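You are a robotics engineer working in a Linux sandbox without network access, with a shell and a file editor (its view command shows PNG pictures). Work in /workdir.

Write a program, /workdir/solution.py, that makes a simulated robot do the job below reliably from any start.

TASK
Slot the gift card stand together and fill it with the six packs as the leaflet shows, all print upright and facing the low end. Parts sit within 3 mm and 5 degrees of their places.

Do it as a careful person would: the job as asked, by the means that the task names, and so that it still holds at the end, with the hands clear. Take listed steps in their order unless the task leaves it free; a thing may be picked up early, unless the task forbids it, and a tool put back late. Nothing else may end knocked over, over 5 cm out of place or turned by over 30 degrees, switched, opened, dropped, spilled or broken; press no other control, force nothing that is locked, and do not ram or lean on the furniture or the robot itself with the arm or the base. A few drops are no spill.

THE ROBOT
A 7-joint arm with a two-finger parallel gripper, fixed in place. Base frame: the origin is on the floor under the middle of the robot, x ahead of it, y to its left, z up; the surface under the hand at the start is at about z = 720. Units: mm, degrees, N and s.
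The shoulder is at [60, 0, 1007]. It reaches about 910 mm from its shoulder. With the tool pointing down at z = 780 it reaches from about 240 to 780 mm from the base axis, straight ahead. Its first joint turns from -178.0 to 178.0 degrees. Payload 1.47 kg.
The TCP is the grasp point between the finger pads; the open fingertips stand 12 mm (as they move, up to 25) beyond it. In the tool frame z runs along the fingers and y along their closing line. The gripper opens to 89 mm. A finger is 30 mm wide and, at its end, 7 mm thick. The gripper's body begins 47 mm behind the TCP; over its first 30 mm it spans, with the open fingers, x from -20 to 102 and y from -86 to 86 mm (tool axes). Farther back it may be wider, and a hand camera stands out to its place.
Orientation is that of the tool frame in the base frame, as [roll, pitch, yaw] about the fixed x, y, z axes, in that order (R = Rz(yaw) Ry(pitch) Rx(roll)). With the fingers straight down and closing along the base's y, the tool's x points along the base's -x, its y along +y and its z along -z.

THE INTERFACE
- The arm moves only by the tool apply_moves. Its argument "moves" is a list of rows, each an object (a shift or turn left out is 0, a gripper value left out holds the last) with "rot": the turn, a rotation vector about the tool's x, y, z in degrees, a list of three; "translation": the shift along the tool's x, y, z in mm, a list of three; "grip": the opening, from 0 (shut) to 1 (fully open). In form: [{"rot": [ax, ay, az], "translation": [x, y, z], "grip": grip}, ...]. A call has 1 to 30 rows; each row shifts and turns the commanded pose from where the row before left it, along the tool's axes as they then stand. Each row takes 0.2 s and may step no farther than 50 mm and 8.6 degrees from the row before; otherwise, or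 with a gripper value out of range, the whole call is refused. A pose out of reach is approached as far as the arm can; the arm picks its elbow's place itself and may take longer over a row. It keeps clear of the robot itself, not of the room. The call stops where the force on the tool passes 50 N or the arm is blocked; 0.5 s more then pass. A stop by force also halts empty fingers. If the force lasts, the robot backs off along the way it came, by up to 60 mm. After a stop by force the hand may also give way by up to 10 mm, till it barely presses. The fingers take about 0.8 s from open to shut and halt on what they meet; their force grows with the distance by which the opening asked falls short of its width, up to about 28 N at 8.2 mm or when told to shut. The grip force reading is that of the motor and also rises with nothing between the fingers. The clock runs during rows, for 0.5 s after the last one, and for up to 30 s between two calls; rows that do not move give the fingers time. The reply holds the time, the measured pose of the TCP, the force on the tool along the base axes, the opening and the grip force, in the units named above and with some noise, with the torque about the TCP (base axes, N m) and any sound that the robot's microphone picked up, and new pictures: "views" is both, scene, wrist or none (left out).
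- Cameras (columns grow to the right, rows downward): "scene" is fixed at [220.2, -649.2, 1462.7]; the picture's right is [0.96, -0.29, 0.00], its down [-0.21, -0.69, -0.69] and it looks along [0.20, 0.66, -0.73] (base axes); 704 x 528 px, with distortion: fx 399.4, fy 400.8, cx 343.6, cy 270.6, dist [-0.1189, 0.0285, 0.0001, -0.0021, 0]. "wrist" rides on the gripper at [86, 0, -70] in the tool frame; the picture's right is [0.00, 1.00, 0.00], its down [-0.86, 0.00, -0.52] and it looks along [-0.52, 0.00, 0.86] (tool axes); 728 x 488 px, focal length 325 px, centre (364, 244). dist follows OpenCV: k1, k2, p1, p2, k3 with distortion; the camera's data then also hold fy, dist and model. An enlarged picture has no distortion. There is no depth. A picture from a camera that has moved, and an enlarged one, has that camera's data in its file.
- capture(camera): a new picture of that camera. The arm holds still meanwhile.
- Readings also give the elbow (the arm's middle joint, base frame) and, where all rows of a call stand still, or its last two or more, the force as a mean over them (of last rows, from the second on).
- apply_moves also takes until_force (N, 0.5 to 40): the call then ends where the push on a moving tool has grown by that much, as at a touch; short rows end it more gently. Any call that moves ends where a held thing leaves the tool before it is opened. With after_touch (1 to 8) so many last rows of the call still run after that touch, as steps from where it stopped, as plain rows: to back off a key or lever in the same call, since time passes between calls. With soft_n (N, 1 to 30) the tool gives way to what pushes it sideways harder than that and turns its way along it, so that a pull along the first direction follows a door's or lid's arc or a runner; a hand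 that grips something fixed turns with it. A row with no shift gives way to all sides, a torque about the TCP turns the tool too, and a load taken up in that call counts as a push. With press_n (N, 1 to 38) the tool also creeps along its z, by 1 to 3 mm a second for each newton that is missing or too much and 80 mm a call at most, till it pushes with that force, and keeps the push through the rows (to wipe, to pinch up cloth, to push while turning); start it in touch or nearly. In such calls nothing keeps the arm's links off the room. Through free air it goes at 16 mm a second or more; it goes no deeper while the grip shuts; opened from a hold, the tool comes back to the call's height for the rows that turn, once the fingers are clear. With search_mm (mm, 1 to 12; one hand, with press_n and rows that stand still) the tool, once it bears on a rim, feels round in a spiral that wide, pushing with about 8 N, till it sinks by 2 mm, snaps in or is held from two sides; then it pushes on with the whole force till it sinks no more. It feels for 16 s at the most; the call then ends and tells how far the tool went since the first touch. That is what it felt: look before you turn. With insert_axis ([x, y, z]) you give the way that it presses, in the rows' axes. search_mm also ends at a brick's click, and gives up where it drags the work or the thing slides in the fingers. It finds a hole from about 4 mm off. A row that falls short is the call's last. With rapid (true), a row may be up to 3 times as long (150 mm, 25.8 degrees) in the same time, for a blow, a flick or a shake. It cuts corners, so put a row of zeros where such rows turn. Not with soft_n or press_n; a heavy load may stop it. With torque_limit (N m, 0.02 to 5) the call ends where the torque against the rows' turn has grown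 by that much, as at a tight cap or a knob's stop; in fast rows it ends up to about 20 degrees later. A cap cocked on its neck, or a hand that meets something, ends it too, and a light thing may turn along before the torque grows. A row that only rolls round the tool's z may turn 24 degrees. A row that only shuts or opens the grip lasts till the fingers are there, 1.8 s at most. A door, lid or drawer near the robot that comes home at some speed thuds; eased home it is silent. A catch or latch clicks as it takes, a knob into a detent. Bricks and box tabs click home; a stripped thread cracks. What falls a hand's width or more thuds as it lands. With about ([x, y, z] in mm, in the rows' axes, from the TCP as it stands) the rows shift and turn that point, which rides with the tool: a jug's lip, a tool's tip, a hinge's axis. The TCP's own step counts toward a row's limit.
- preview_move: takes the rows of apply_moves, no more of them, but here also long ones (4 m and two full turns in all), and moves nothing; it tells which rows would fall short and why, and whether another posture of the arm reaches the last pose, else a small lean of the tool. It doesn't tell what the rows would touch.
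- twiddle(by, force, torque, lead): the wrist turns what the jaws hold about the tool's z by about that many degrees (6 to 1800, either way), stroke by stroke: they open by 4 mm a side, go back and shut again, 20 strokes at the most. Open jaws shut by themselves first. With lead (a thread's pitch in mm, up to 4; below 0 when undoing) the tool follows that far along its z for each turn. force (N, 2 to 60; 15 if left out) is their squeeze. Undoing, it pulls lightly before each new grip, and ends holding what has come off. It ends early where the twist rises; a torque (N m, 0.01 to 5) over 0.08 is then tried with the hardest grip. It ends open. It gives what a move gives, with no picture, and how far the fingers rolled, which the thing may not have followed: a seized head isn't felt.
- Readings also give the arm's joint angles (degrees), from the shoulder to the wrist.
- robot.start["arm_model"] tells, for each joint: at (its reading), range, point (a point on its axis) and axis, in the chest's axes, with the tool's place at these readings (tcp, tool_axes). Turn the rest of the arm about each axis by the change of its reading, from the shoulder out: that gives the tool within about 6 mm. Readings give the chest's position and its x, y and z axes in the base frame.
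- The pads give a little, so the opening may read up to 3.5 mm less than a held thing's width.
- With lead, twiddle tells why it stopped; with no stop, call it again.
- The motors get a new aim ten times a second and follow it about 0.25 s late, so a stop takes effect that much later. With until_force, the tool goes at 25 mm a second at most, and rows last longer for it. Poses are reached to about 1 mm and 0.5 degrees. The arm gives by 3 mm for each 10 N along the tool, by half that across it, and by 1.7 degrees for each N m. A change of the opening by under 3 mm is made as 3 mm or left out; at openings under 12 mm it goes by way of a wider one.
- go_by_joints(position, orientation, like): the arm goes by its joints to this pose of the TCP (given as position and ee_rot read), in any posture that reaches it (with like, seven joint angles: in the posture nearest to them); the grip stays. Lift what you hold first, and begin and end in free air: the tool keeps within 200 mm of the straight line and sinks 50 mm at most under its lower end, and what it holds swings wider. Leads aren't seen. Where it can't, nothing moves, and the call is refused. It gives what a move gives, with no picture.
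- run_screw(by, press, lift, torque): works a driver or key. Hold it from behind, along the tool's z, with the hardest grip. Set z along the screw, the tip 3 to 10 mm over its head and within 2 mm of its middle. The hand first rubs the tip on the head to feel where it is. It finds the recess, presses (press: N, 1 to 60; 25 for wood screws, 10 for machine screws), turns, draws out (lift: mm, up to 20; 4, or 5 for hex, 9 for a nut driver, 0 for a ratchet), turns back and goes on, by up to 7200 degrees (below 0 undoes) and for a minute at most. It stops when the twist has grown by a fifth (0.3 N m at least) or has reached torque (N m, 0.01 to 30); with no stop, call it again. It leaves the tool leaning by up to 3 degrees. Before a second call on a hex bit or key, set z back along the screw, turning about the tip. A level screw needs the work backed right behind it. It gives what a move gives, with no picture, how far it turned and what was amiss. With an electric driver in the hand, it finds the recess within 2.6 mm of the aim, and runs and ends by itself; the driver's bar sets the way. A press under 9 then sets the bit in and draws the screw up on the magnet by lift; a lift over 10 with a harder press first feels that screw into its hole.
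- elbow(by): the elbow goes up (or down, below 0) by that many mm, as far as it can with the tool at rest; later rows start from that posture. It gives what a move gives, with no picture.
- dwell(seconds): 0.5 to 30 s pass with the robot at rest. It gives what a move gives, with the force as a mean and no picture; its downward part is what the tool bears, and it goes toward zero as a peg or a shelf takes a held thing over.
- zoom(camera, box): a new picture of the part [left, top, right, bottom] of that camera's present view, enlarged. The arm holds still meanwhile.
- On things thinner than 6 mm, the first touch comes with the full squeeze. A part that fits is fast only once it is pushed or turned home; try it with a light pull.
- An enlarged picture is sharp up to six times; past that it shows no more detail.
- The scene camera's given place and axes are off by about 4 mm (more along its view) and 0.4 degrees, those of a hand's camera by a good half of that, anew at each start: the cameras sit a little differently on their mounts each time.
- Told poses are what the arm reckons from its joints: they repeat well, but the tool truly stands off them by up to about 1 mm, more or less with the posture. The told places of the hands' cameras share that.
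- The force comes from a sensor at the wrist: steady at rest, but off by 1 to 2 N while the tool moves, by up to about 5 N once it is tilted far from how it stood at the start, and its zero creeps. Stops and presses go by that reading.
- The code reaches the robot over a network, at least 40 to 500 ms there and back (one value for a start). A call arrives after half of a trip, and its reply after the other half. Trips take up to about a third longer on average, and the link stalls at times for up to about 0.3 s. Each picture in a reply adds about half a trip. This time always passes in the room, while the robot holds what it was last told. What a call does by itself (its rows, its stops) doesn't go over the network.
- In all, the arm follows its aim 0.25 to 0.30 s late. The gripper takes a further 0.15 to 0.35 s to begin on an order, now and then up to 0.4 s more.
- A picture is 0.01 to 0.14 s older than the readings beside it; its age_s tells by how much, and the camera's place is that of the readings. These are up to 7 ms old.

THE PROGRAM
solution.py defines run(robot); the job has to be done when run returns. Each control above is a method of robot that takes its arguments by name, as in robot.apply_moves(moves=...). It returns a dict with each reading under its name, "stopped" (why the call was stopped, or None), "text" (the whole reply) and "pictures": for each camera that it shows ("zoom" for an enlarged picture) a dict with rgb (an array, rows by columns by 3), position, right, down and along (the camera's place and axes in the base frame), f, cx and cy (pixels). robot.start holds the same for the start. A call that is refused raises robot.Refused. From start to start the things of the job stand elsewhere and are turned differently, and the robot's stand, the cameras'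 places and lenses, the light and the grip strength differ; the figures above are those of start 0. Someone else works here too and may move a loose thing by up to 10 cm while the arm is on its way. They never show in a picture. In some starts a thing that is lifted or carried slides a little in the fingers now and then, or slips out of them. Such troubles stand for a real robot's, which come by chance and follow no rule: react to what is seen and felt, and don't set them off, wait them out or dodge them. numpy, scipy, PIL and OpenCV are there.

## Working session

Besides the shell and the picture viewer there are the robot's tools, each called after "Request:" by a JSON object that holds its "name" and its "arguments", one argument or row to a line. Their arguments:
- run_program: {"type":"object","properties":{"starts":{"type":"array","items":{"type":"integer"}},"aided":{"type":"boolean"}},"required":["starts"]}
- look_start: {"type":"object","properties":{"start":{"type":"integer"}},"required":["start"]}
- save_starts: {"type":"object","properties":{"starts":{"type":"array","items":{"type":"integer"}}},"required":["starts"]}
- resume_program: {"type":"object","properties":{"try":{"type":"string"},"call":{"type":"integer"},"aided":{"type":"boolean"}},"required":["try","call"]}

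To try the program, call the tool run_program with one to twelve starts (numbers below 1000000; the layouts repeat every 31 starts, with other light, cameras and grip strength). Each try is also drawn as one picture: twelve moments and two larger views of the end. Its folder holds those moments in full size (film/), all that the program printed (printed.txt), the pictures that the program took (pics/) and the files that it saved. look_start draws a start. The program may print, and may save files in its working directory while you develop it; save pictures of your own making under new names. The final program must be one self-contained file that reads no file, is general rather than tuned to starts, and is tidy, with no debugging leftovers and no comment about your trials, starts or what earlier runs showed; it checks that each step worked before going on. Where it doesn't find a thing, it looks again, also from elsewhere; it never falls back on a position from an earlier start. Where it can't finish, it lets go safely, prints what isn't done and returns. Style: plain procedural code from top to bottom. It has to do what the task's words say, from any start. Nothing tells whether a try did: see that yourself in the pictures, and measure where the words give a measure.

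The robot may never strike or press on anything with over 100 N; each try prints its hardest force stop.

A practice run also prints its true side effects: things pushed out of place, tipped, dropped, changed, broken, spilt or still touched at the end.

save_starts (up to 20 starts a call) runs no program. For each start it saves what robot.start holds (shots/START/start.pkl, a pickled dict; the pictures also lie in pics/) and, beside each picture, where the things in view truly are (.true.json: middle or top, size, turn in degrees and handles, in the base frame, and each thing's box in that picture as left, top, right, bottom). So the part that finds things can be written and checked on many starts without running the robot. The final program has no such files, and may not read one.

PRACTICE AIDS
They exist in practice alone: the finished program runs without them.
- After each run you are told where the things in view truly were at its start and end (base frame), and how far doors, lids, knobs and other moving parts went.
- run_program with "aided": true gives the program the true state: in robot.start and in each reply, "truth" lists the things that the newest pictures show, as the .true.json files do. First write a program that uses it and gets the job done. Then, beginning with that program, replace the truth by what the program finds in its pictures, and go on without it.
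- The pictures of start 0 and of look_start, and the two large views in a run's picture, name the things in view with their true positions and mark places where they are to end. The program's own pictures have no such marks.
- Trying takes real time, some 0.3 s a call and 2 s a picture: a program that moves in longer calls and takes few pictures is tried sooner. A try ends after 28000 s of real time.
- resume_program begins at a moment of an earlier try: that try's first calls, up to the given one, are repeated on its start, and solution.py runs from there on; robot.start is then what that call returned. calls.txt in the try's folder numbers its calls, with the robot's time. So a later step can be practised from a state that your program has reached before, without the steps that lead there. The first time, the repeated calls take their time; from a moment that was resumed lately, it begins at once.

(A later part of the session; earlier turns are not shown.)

Request:
{"name": "run_program", "arguments": {
  "starts": [0,3,5,7],
  "aided": true
}}

```text
start 0: the program ran to its end; ended at 181 s after 127 calls; force stops 0; side effects: none; picture: runs/010_start0/film.png
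truly, at the start (base frame, mm): stepped side panel middle [470.0, -305.0, 789.0], turned -90.0 degrees; stepped side panel middle [470.0, -351.0, 789.0], turned -90.0 degrees; low front panel middle [470.0, -397.0, 747.0], turned 180.0 degrees; divider panel middle [470.0, -443.0, 761.0], turned 180.0 degrees; divider panel middle [470.0, -489.0, 761.0], turned 180.0 degrees; tall header panel middle [470.0, -535.0, 805.0], turned 180.0 degrees; gift card pack middle [659.0, -30.0, 771.0], turned 141.0 degrees; gift card pack middle [624.0, 38.0, 771.0], turned -131.0 degrees; gift card pack middle [410.0, 159.0, 771.0], turned -117.0 degrees; gift card pack middle [703.0, -162.0, 734.0], turned -134.0 degrees; gift card pack middle [390.0, 17.0, 771.0], turned 81.0 degrees; gift card pack middle [545.0, -1.0, 771.0], turned 82.0 degrees
truly, at the end (base frame, mm): stepped side panel middle [598.0, -15.0, 784.0], turned -101.0 degrees; stepped side panel middle [513.0, -198.0, 797.0], turned -91.0 degrees; low front panel middle [474.0, -176.0, 774.0], turned -89.0 degrees; divider panel middle [497.0, -117.0, 796.0], turned -86.0 degrees; divider panel middle [426.0, -77.0, 741.0], turned -92.0 degrees; tall header panel middle [669.0, -104.0, 748.0], turned -100.0 degrees; gift card pack middle [709.0, -2.0, 734.0], turned 123.0 degrees; gift card pack middle [624.0, 38.0, 771.0], turned -131.0 degrees; gift card pack middle [410.0, 159.0, 771.0], turned -117.0 degrees; gift card pack middle [703.0, -162.0, 734.0], turned -134.0 degrees; gift card pack middle [390.0, 17.0, 771.0], turned 81.0 degrees; gift card pack middle [493.0, 25.0, 738.0], turned 92.0 degrees; card stand kit board middle [510.0, -175.0, 732.0], turned -90.0 degrees; stepped stand base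 middle [514.0, -114.0, 771.0], turned -91.0 degrees
 25.7 stop None |  err [0.1 0.  0.1] [ 0.2  0.1 -0.1]
   hover [('step', -160, 88, 39, -11, 87), ('step', 21, -2, 52, -3, 10), ('low ', 2, -39, 50, 0, 1), ('divi', -60, -16, 51, 3, 15), ('divi', -98, -84, -4, -2, 73), ('tall', -71, 159, 3, -10, 95), ('gift', -173, 199, -11, 213, 90), ('gift', -213, 114, 26, -41, 0), ('gift', -334, -100, 26, -27, 0), ('gift', -13, 193, -11, -44, 94), ('gift', -192, -120, 26, 171, 0), ('gift', -200, -17, -7, 182, 90), ('card', 0, 0, -13, 0, 0), ('step', -62, 2, 26, -3, 0)]
t 173.2 p [472.0, -190.4, 817.1] r [-179.8, -0.2, -89.8] F [-1.6, 0.6, 1.3] T [-0.03, -0.1, 0.0] w 4.0 g 25.4 stop stopped in row 5: the force on the tool changed by as much as was asked; the commanded pose now lies on the row's line, as far along as the tool got | stopped in row 5: the force on the tool changed by as much as was asked; the commanded pose now lies on the row's line, as far along as the tool got err [ -1.    0.4 -34.1] [ 0.2  0.2 -0.2]
   down [('step', -160, 88, 39, -11, 87), ('step', 21, -2, 52, -3, 10), ('low ', 2, -38, 49, 0, 1), ('divi', -60, -14, 51, 2, 16), ('divi', -98, -84, -4, -2, 73), ('tall', -71, 159, 3, -10, 95), ('gift', -173, 199, -11, 213, 90), ('gift', -213, 114, 26, -41, 0), ('gift', -334, -100, 26, -27, 0), ('gift', -13, 193, -11, -44, 94), ('gift', -192, -120, 26, 171, 0), ('gift', -200, -17, -7, 182, 90), ('card', 0, 0, -13, 0, 0), ('step', -62, 2, 26, -3, 0)]
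grip 20 t 175.3 p [470.4, -190.5, 818.4] r [-179.5, -0.2, -90.0] F [-3.06, 0.08, 2.86] T [-0.02, -0.09, -0.03] w 19.2 g 0.1 stop None | 
t 176.5 p [470.6, -189.6, 844.7] r [-180.0, -0.1, -90.0] F [-0.4, 0.2, -0.1] T [-0.03, -0.05, 0.0] w 20.0 g 0.0 stop None |  err [ 0.4 -0.4  0.3] [ 0.1  0.  -0. ]
   placed [('step', -160, 88, 39, -11, 87), ('step', 23, 3, 52, -1, 10), ('low ', 1, -36, 29, 1, 7), ('divi', -58, -13, 51, 4, 15), ('divi', -98, -84, -4, -2, 73), ('tall', -71, 159, 3, -10, 95), ('gift', -173, 199, -11, 213, 90), ('gift', -213, 114, 26, -41, 0), ('gift', -334, -100, 26, -27, 0), ('gift', -13, 193, -11, -44, 94), ('gift', -192, -120, 26, 171, 0), ('gift', -200, -17, -7, 182, 90), ('card', 0, 0, -13, 0, 0), ('step', -61, 4, 26, -1, 0)]
t 178.7 p [470.6, -189.7, 1020.6] r [-180.0, -0.1, -90.0] F [0.0, 0.0, -0.1] T [0.01, 0.01, 0.0] w 20.0 g 0.2 stop None |  err [ 0.4 -0.3 -0.6] [ 0.1  0.  -0. ]
t 181.3 p [429.6, -304.6, 1024.1] r [179.9, 0.0, -150.1] F [0.0, 0.1, 0.0] T [-0.01, 0.0, 0.0] w 20.0 g 0.0 stop None |  err [ 0.4 -0.4  0.9] [-0.09 -0.05  0.1 ]

start 3: the program ran to its end; ended at 90 s after 77 calls; force stops 1, the hardest at 56 N; side effects: cs wall1 is still touched; cs header is still touched; picture: runs/010_start3/film.png
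truly, at the start (base frame, mm): stepped side panel middle [470.0, -205.0, 789.0], turned -90.0 degrees; stepped side panel middle [470.0, -251.0, 789.0], turned -90.0 degrees; low front panel middle [470.0, -297.0, 747.0], turned -180.0 degrees; divider panel middle [470.0, -343.0, 761.0], turned -180.0 degrees; divider panel middle [470.0, -389.0, 761.0], turned 180.0 degrees; tall header panel middle [470.0, -435.0, 805.0], turned -180.0 degrees; gift card pack middle [657.0, 156.0, 771.0], turned -28.0 degrees; gift card pack middle [659.0, 18.0, 771.0], turned -109.0 degrees; gift card pack middle [392.0, 59.0, 771.0], turned 41.0 degrees; gift card pack middle [571.0, 320.0, 762.0], turned 168.0 degrees; gift card pack middle [447.0, 215.0, 771.0], turned -99.0 degrees; gift card pack middle [552.0, 82.0, 771.0], turned 104.0 degrees; stepped stand base middle [510.0, -75.0, 771.0], turned -90.0 degrees; card stand kit board middle [510.0, -75.0, 732.0], turned -90.0 degrees
truly, at the end (base frame, mm): stepped side panel middle [510.0, -5.0, 801.0], turned -90.0 degrees; stepped side panel middle [515.0, -153.0, 805.0], turned -90.0 degrees; low front panel middle [470.0, -297.0, 747.0], turned 180.0 degrees; divider panel middle [470.0, -343.0, 761.0], turned 180.0 degrees; divider panel middle [542.0, -78.0, 901.0], turned -90.0 degrees; tall header panel middle [559.0, -88.0, 889.0], turned -86.0 degrees; gift card pack middle [657.0, 156.0, 771.0], turned -28.0 degrees; gift card pack middle [659.0, 18.0, 771.0], turned -109.0 degrees; gift card pack middle [392.0, 59.0, 771.0], turned 40.0 degrees; gift card pack middle [571.0, 320.0, 762.0], turned 168.0 degrees; gift card pack middle [447.0, 216.0, 771.0], turned -99.0 degrees; gift card pack middle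 [552.0, 82.0, 771.0], turned 104.0 degrees; stepped stand base middle [510.0, -75.0, 771.0], turned -90.0 degrees; card stand kit board middle [510.0, -75.0, 732.0], turned -90.0 degrees; card stand leaflet middle [829.0, 130.0, 853.0], turned -82.0 degrees
ed [('step', -70, -1, 56, 0, 6), ('step', 78, 0, 52, 0, 4), ('low ', 222, -40, 2, 270, 0), ('divi', 268, -40, 16, 270, 0), ('divi', 313, -40, 16, 270, 1), ('tall', 13, 38, 146, 0, 6), ('gift', -231, 147, 26, 62, 0), ('gift', -93, 149, 26, -19, 0), ('gift', -134, -118, 26, 130, 0), ('gift', -395, 61, 17, 258, 0), ('gift', -291, -63, 26, -9, 0), ('gift', -157, 42, 26, 194, 0), ('card', 0, 0, -13, 0, 0), ('step', 0, 0, 26, 0, 0), ('roun', 695, 50, -9, 0, 0)]
t 82.2 p [453.9, -387.9, 816.3] r [179.9, 9.9, 179.9] F [0.1, 0.1, -0.1] T [-0.03, 0.03, 0.0] w 4.0 g 25.9 stop None |  err [ 1.1 -1.1 -0.3] [-0.1  -0.1   0.08]
t 83.4 p [453.9, -388.1, 871.1] r [179.9, 9.9, 179.9] F [0.4, 0.0, -0.1] T [-0.02, 0.07, 0.0] w 4.0 g 26.1 stop None |  err [ 1.1 -0.9 -0.1] [-0.1  -0.1   0.08]
t 84.8 p [393.7, -327.1, 911.6] r [179.9, 9.9, 179.9] F [0.1, 0.1, -0.2] T [-0.02, 0.02, 0.01] w 4.0 g 25.7 stop None |  err [ 1.3 -1.9 -0.6] [-0.1  -0.1   0.08]
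   lifted [('step', -70, -1, 56, 0, 6), ('step', 78, 0, 52, 0, 4), ('low ', 222, -40, 2, 270, 0), ('divi', 268, -40, 16, 270, 0), ('divi', 252, -100, 136, 270, 0), ('tall', 13, 38, 146, 0, 6), ('gift', -231, 147, 26, 62, 0), ('gift', -93, 149, 26, -19, 0), ('gift', -134, -118, 26, 130, 0), ('gift', -395, 61, 17, 258, 0), ('gift', -291, -63, 26, -9, 0), ('gift', -157, 42, 26, 194, 0), ('step', 0, 0, 26, 0, 0), ('card', 0, 0, -13, 0, 0)]
t 88.1 p [522.3, -89.2, 945.4] r [-179.9, 10.0, -90.3] F [0.0, 0.3, 0.1] T [-0.09, 0.01, -0.01] w 4.0 g 26.1 stop None |  err [ 0.7 -0.8 -0.4] [0.   0.1  0.32]
t 89.4 p [539.0, -93.4, 931.5] r [-175.0, 8.5, -89.2] F [-1.4, 0.0, 5.3] T [-0.09, -0.05, 0.05] w 4.0 g 26.2 stop stopped in row 3: the force on the tool passed its limit at 56 N (the readings are from after the stop); the commanded pose is now the measured one | stops so far: 1, the hardest at 56 N | stopped in row 3: the force on the tool passed its limit at 56 N (the readings are from after the stop); the commanded pose is now the measured one err [-16.    3.4 -34.5] [1.46 4.95 0.  ]
   lost [('step', -70, 0, 56, 0, 6), ('step', 78, 5, 60, 0, 8), ('low ', 222, -40, 2, 270, 0), ('divi', 268, -40, 16, 270, 0), ('divi', 3, 32, 156, 0, 5), ('tall', 13, 49, 144, 4, 10), ('gift', -231, 147, 26, 62, 0), ('gift', -93, 149, 26, -19, 0), ('gift', -134, -118, 26, 130, 0), ('gift', -395, 61, 17, 258, 0), ('gift', -291, -63, 26, -9, 0), ('gift', -157, 42, 26, 194, 0), ('step', 0, 0, 26, 0, 0), ('card', 0, 0, -13, 0, 0), ('card', -205, 319, 108, 8, 0)]

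start 5: the program ran to its end; ended at 184 s after 128 calls; force stops 0; side effects: none; picture: runs/010_start5/film.png
truly, at the start (base frame, mm): stepped side panel middle [470.0, -155.0, 789.0], turned -90.0 degrees; stepped side panel middle [470.0, -201.0, 789.0], turned -90.0 degrees; low front panel middle [470.0, -247.0, 747.0], turned 180.0 degrees; divider panel middle [470.0, -293.0, 761.0], turned 180.0 degrees; divider panel middle [470.0, -339.0, 761.0], turned 180.0 degrees; tall header panel middle [470.0, -385.0, 805.0], turned 180.0 degrees; gift card pack middle [616.0, 47.0, 771.0], turned -27.0 degrees; gift card pack middle [598.0, 266.0, 771.0], turned -174.0 degrees; gift card pack middle [398.0, 187.0, 771.0], turned -146.0 degrees; gift card pack middle [678.0, 171.0, 762.0], turned 79.0 degrees; gift card pack middle [405.0, 298.0, 771.0], turned -148.0 degrees; gift card pack middle [576.0, 153.0, 771.0], turned -40.0 degrees; stepped stand base middle [510.0, -25.0, 771.0], turned -90.0 degrees; card stand kit board middle [510.0, -25.0, 732.0], turned -90.0 degrees
truly, at the end (base frame, mm): stepped side panel middle [511.0, 51.0, 797.0], turned -90.0 degrees; stepped side panel middle [510.0, -97.0, 797.0], turned -90.0 degrees; low front panel middle [417.0, -22.0, 735.0], turned -93.0 degrees; divider panel middle [394.0, -24.0, 731.0], turned -90.0 degrees; divider panel middle [489.0, -23.0, 784.0], turned -88.0 degrees; tall header panel middle [549.0, -22.0, 877.0], turned -90.0 degrees; gift card pack middle [616.0, 47.0, 771.0], turned -27.0 degrees; gift card pack middle [598.0, 266.0, 771.0], turned -174.0 degrees; gift card pack middle [398.0, 187.0, 771.0], turned -146.0 degrees; gift card pack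 middle [678.0, 171.0, 762.0], turned 79.0 degrees; gift card pack middle [405.0, 298.0, 771.0], turned -148.0 degrees; gift card pack middle [576.0, 153.0, 771.0], turned -40.0 degrees; stepped stand base middle [510.0, -25.0, 771.0], turned -90.0 degrees; card stand kit board middle [510.0, -25.0, 732.0], turned -90.0 degrees
2] [ 0.1 -0.  -0. ]
   hover [('step', -76, 1, 52, 0, 2), ('step', 72, 0, 52, 0, 2), ('low ', 2, -38, 54, 0, 0), ('divi', -1, -116, -14, 0, 90), ('divi', -1, -21, 39, 2, 107), ('tall', -3, 39, 132, 0, 1), ('gift', -72, 106, 26, 63, 0), ('gift', -291, 88, 26, -84, 0), ('gift', -212, -112, 26, -56, 0), ('gift', -196, 168, 17, 169, 0), ('gift', -323, -105, 26, -58, 0), ('gift', -178, 66, 26, 50, 0), ('step', 0, 0, 26, 0, 0), ('card', 0, 0, -13, 0, 0), ('card', -192, 365, 108, 5, 0)]
t 175.9 p [472.3, -40.8, 822.4] r [179.9, -0.1, -90.0] F [-0.6, -0.5, 0.9] T [-0.02, -0.04, 0.02] w 4.1 g 25.8 stop stopped in row 3: the force on the tool changed by as much as was asked; the commanded pose now lies on the row's line, as far along as the tool got | stopped in row 3: the force on the tool changed by as much as was asked; the commanded pose now lies on the row's line, as far along as the tool got err [ -1.3   0.8 -39.4] [ 0.1 -0.1  0. ]
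   down [('step', -76, 1, 52, 0, 2), ('step', 72, 0, 52, 0, 2), ('low ', 1, -38, 54, 0, 1), ('divi', -1, -116, -14, 0, 90), ('divi', -2, -21, 39, 2, 106), ('tall', -3, 39, 132, 0, 1), ('gift', -72, 106, 26, 63, 0), ('gift', -291, 88, 26, -84, 0), ('gift', -212, -112, 26, -56, 0), ('gift', -196, 168, 17, 169, 0), ('gift', -323, -105, 26, -58, 0), ('gift', -178, 66, 26, 50, 0), ('step', 0, 0, 26, 0, 0), ('card', 0, 0, -13, 0, 0), ('card', -192, 365, 108, 5, 0)]
grip 20 t 178.1 p [470.7, -40.0, 822.3] r [179.9, -0.1, -90.0] F [-0.14, 0.12, -0.07] T [-0.03, -0.01, 0.01] w 20.0 g 0.0 stop None | 
t 179.3 p [470.0, -39.2, 844.4] r [179.9, -0.2, -90.0] F [-0.2, 0.1, -0.3] T [-0.01, -0.01, 0.01] w 20.0 g 0.1 stop None |  err [ 1.  -0.8  0.6] [ 0.2 -0.1  0. ]
   placed [('step', -76, 1, 52, 0, 2), ('step', 72, 0, 52, 0, 2), ('low ', -3, -93, -10, -3, 90), ('divi', -1, -116, -14, 0, 90), ('divi', -2, -21, 39, 2, 106), ('tall', -3, 39, 132, 0, 1), ('gift', -72, 106, 26, 63, 0), ('gift', -291, 88, 26, -84, 0), ('gift', -212, -112, 26, -56, 0), ('gift', -196, 168, 17, 169, 0), ('gift', -323, -105, 26, -58, 0), ('gift', -178, 66, 26, 50, 0), ('step', 0, 0, 26, 0, 0), ('card', 0, 0, -13, 0, 0), ('card', -192, 365, 108, 5, 0)]
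t 181.5 p [469.2, -39.2, 1019.9] r [180.0, -0.1, -90.0] F [-0.1, 0.3, -0.3] T [-0.04, 0.01, 0.0] w 20.0 g 0.0 stop None |  err [ 1.8 -0.8  0.1] [ 0.1 -0.  -0. ]
t 184.1 p [428.4, -154.4, 1024.3] r [-180.0, 0.2, -149.9] F [0.0, 0.2, -0.2] T [-0.03, 0.02, 0.01] w 20.0 g 0.1 stop None |  err [ 1.6 -0.6  0.7] [-0.1   0.17 -0.1 ]

start 7: the program ran to its end; ended at 159 s after 127 calls; force stops 1, the hardest at 55 N; side effects: none; picture: runs/010_start7/film.png
truly, at the start (base frame, mm): stepped side panel middle [470.0, -205.0, 789.0], turned -90.0 degrees; stepped side panel middle [470.0, -251.0, 789.0], turned -90.0 degrees; low front panel middle [470.0, -297.0, 747.0], turned -180.0 degrees; divider panel middle [470.0, -343.0, 761.0], turned -180.0 degrees; divider panel middle [470.0, -389.0, 761.0], turned -180.0 degrees; tall header panel middle [470.0, -435.0, 805.0], turned -180.0 degrees; gift card pack middle [530.0, 212.0, 771.0], turned 116.0 degrees; gift card pack middle [622.0, 83.0, 771.0], turned 98.0 degrees; gift card pack middle [418.0, 250.0, 771.0], turned -177.0 degrees; gift card pack middle [639.0, -15.0, 771.0], turned 11.0 degrees; gift card pack middle [456.0, 71.0, 771.0], turned 41.0 degrees; gift card pack middle [720.0, 211.0, 729.0], turned 59.0 degrees; stepped stand base middle [510.0, -75.0, 771.0], turned -90.0 degrees; card stand kit board middle [510.0, -75.0, 732.0], turned -90.0 degrees
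truly, at the end (base frame, mm): stepped side panel middle [511.0, 8.0, 797.0], turned -90.0 degrees; stepped side panel middle [511.0, -158.0, 797.0], turned -90.0 degrees; low front panel middle [482.0, -81.0, 784.0], turned -90.0 degrees; divider panel middle [497.0, -75.0, 817.0], turned -90.0 degrees; divider panel middle [524.0, -72.0, 845.0], turned -90.0 degrees; tall header panel middle [657.0, -36.0, 747.0], turned -99.0 degrees; gift card pack middle [530.0, 212.0, 771.0], turned 116.0 degrees; gift card pack middle [625.0, 100.0, 771.0], turned 113.0 degrees; gift card pack middle [418.0, 250.0, 771.0], turned -177.0 degrees; gift card pack middle [630.0, 23.0, 738.0], turned 16.0 degrees; gift card pack middle [456.0, 71.0, 771.0], turned 41.0 degrees; gift card pack middle [720.0, 211.0, 729.0], turned 59.0 degrees; stepped stand base middle [510.0, -75.0, 771.0], turned -90.0 degrees; card stand kit board middle [510.0, -75.0, 732.0], turned -90.0 degrees
, 0, 10), ('low ', 4, -28, 67, 0, 2), ('divi', 1, -10, 72, 0, 5), ('divi', -2, 17, 99, 0, 7), ('tall', -39, 147, 2, -9, 100), ('gift', -287, 20, 26, 206, 0), ('gift', -175, 115, 26, 203, 0), ('gift', -325, -92, 26, -87, 0), ('gift', -98, 120, -7, 106, 90), ('gift', -146, -54, 26, 131, 0), ('gift', -286, 210, -16, 149, 90), ('step', 0, 0, 26, 0, 0), ('card', 0, 0, -13, 0, 0)]
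t 151.4 p [481.6, -94.6, 836.8] r [-175.9, -0.4, -90.1] F [-8.7, -0.2, 11.1] T [0.06, -0.1, 0.01] w 4.1 g 25.6 stop stopped in row 2: the force on the tool passed its limit at 55 N (the readings are from after the stop); the commanded pose is now the measured one | stops so far: 1, the hardest at 55 N | stopped in row 2: the force on the tool passed its limit at 55 N (the readings are from after the stop); the commanded pose is now the measured one err [-10.6   4.6 -53.8] [0.4  4.1  0.09]
   down [('step', -83, 2, 52, 0, 9), ('step', 84, 2, 52, 0, 10), ('low ', 4, -27, 68, 0, 3), ('divi', 1, -8, 73, 0, 6), ('divi', -2, 18, 100, 0, 6), ('tall', -39, 147, 2, -9, 100), ('gift', -287, 20, 26, 206, 0), ('gift', -175, 115, 26, 203, 0), ('gift', -325, -92, 26, -87, 0), ('gift', -98, 120, -7, 106, 90), ('gift', -146, -54, 26, 131, 0), ('gift', -286, 210, -16, 149, 90), ('step', 0, 0, 26, 0, 0), ('card', 0, 0, -13, 0, 0)]
grip 20 t 154.0 p [481.3, -95.0, 837.9] r [-175.9, -0.5, -90.0] F [-1.88, -0.19, 1.62] T [0.01, -0.02, 0.0] w 19.7 g 0.1 stop None | stops so far: 1, the hardest at 55 N
t 155.1 p [471.5, -89.9, 843.3] r [179.7, -0.2, -90.0] F [0.1, -0.2, 0.0] T [0.04, 0.01, 0.0] w 20.0 g 0.1 stop None | stops so far: 1, the hardest at 55 N err [-0.5 -0.1  1.7] [ 0.2 -0.3  0. ]
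   placed [('step', -83, 1, 52, 0, 9), ('step', 83, 1, 52, 0, 9), ('low ', 6, -28, 39, 0, 5), ('divi', 0, -13, 72, 0, 0), ('divi', -3, 14, 100, 0, 0), ('tall', -39, 147, 2, -9, 100), ('gift', -287, 20, 26, 206, 0), ('gift', -175, 115, 26, 203, 0), ('gift', -325, -92, 26, -87, 0), ('gift', -98, 120, -7, 106, 90), ('gift', -146, -54, 26, 131, 0), ('gift', -286, 210, -16, 149, 90), ('step', 0, 0, 26, 0, 0), ('card', 0, 0, -13, 0, 0)]
t 156.9 p [472.4, -89.5, 1019.1] r [179.8, -0.2, -89.9] F [0.1, -0.1, 0.0] T [0.02, 0.01, 0.01] w 20.0 g 0.0 stop None | stops so far: 1, the hardest at 55 N err [-1.4 -0.5  0.9] [ 0.2 -0.2 -0.1]
t 159.3 p [431.7, -204.8, 1023.7] r [-180.0, -0.1, -150.0] F [0.0, -0.2, 0.0] T [0.04, 0.0, 0.0] w 20.0 g 0.0 stop None | stops so far: 1, the hardest at 55 N err [-1.7 -0.2  1.3] [ 0.05 -0.09 -0.  ]
```

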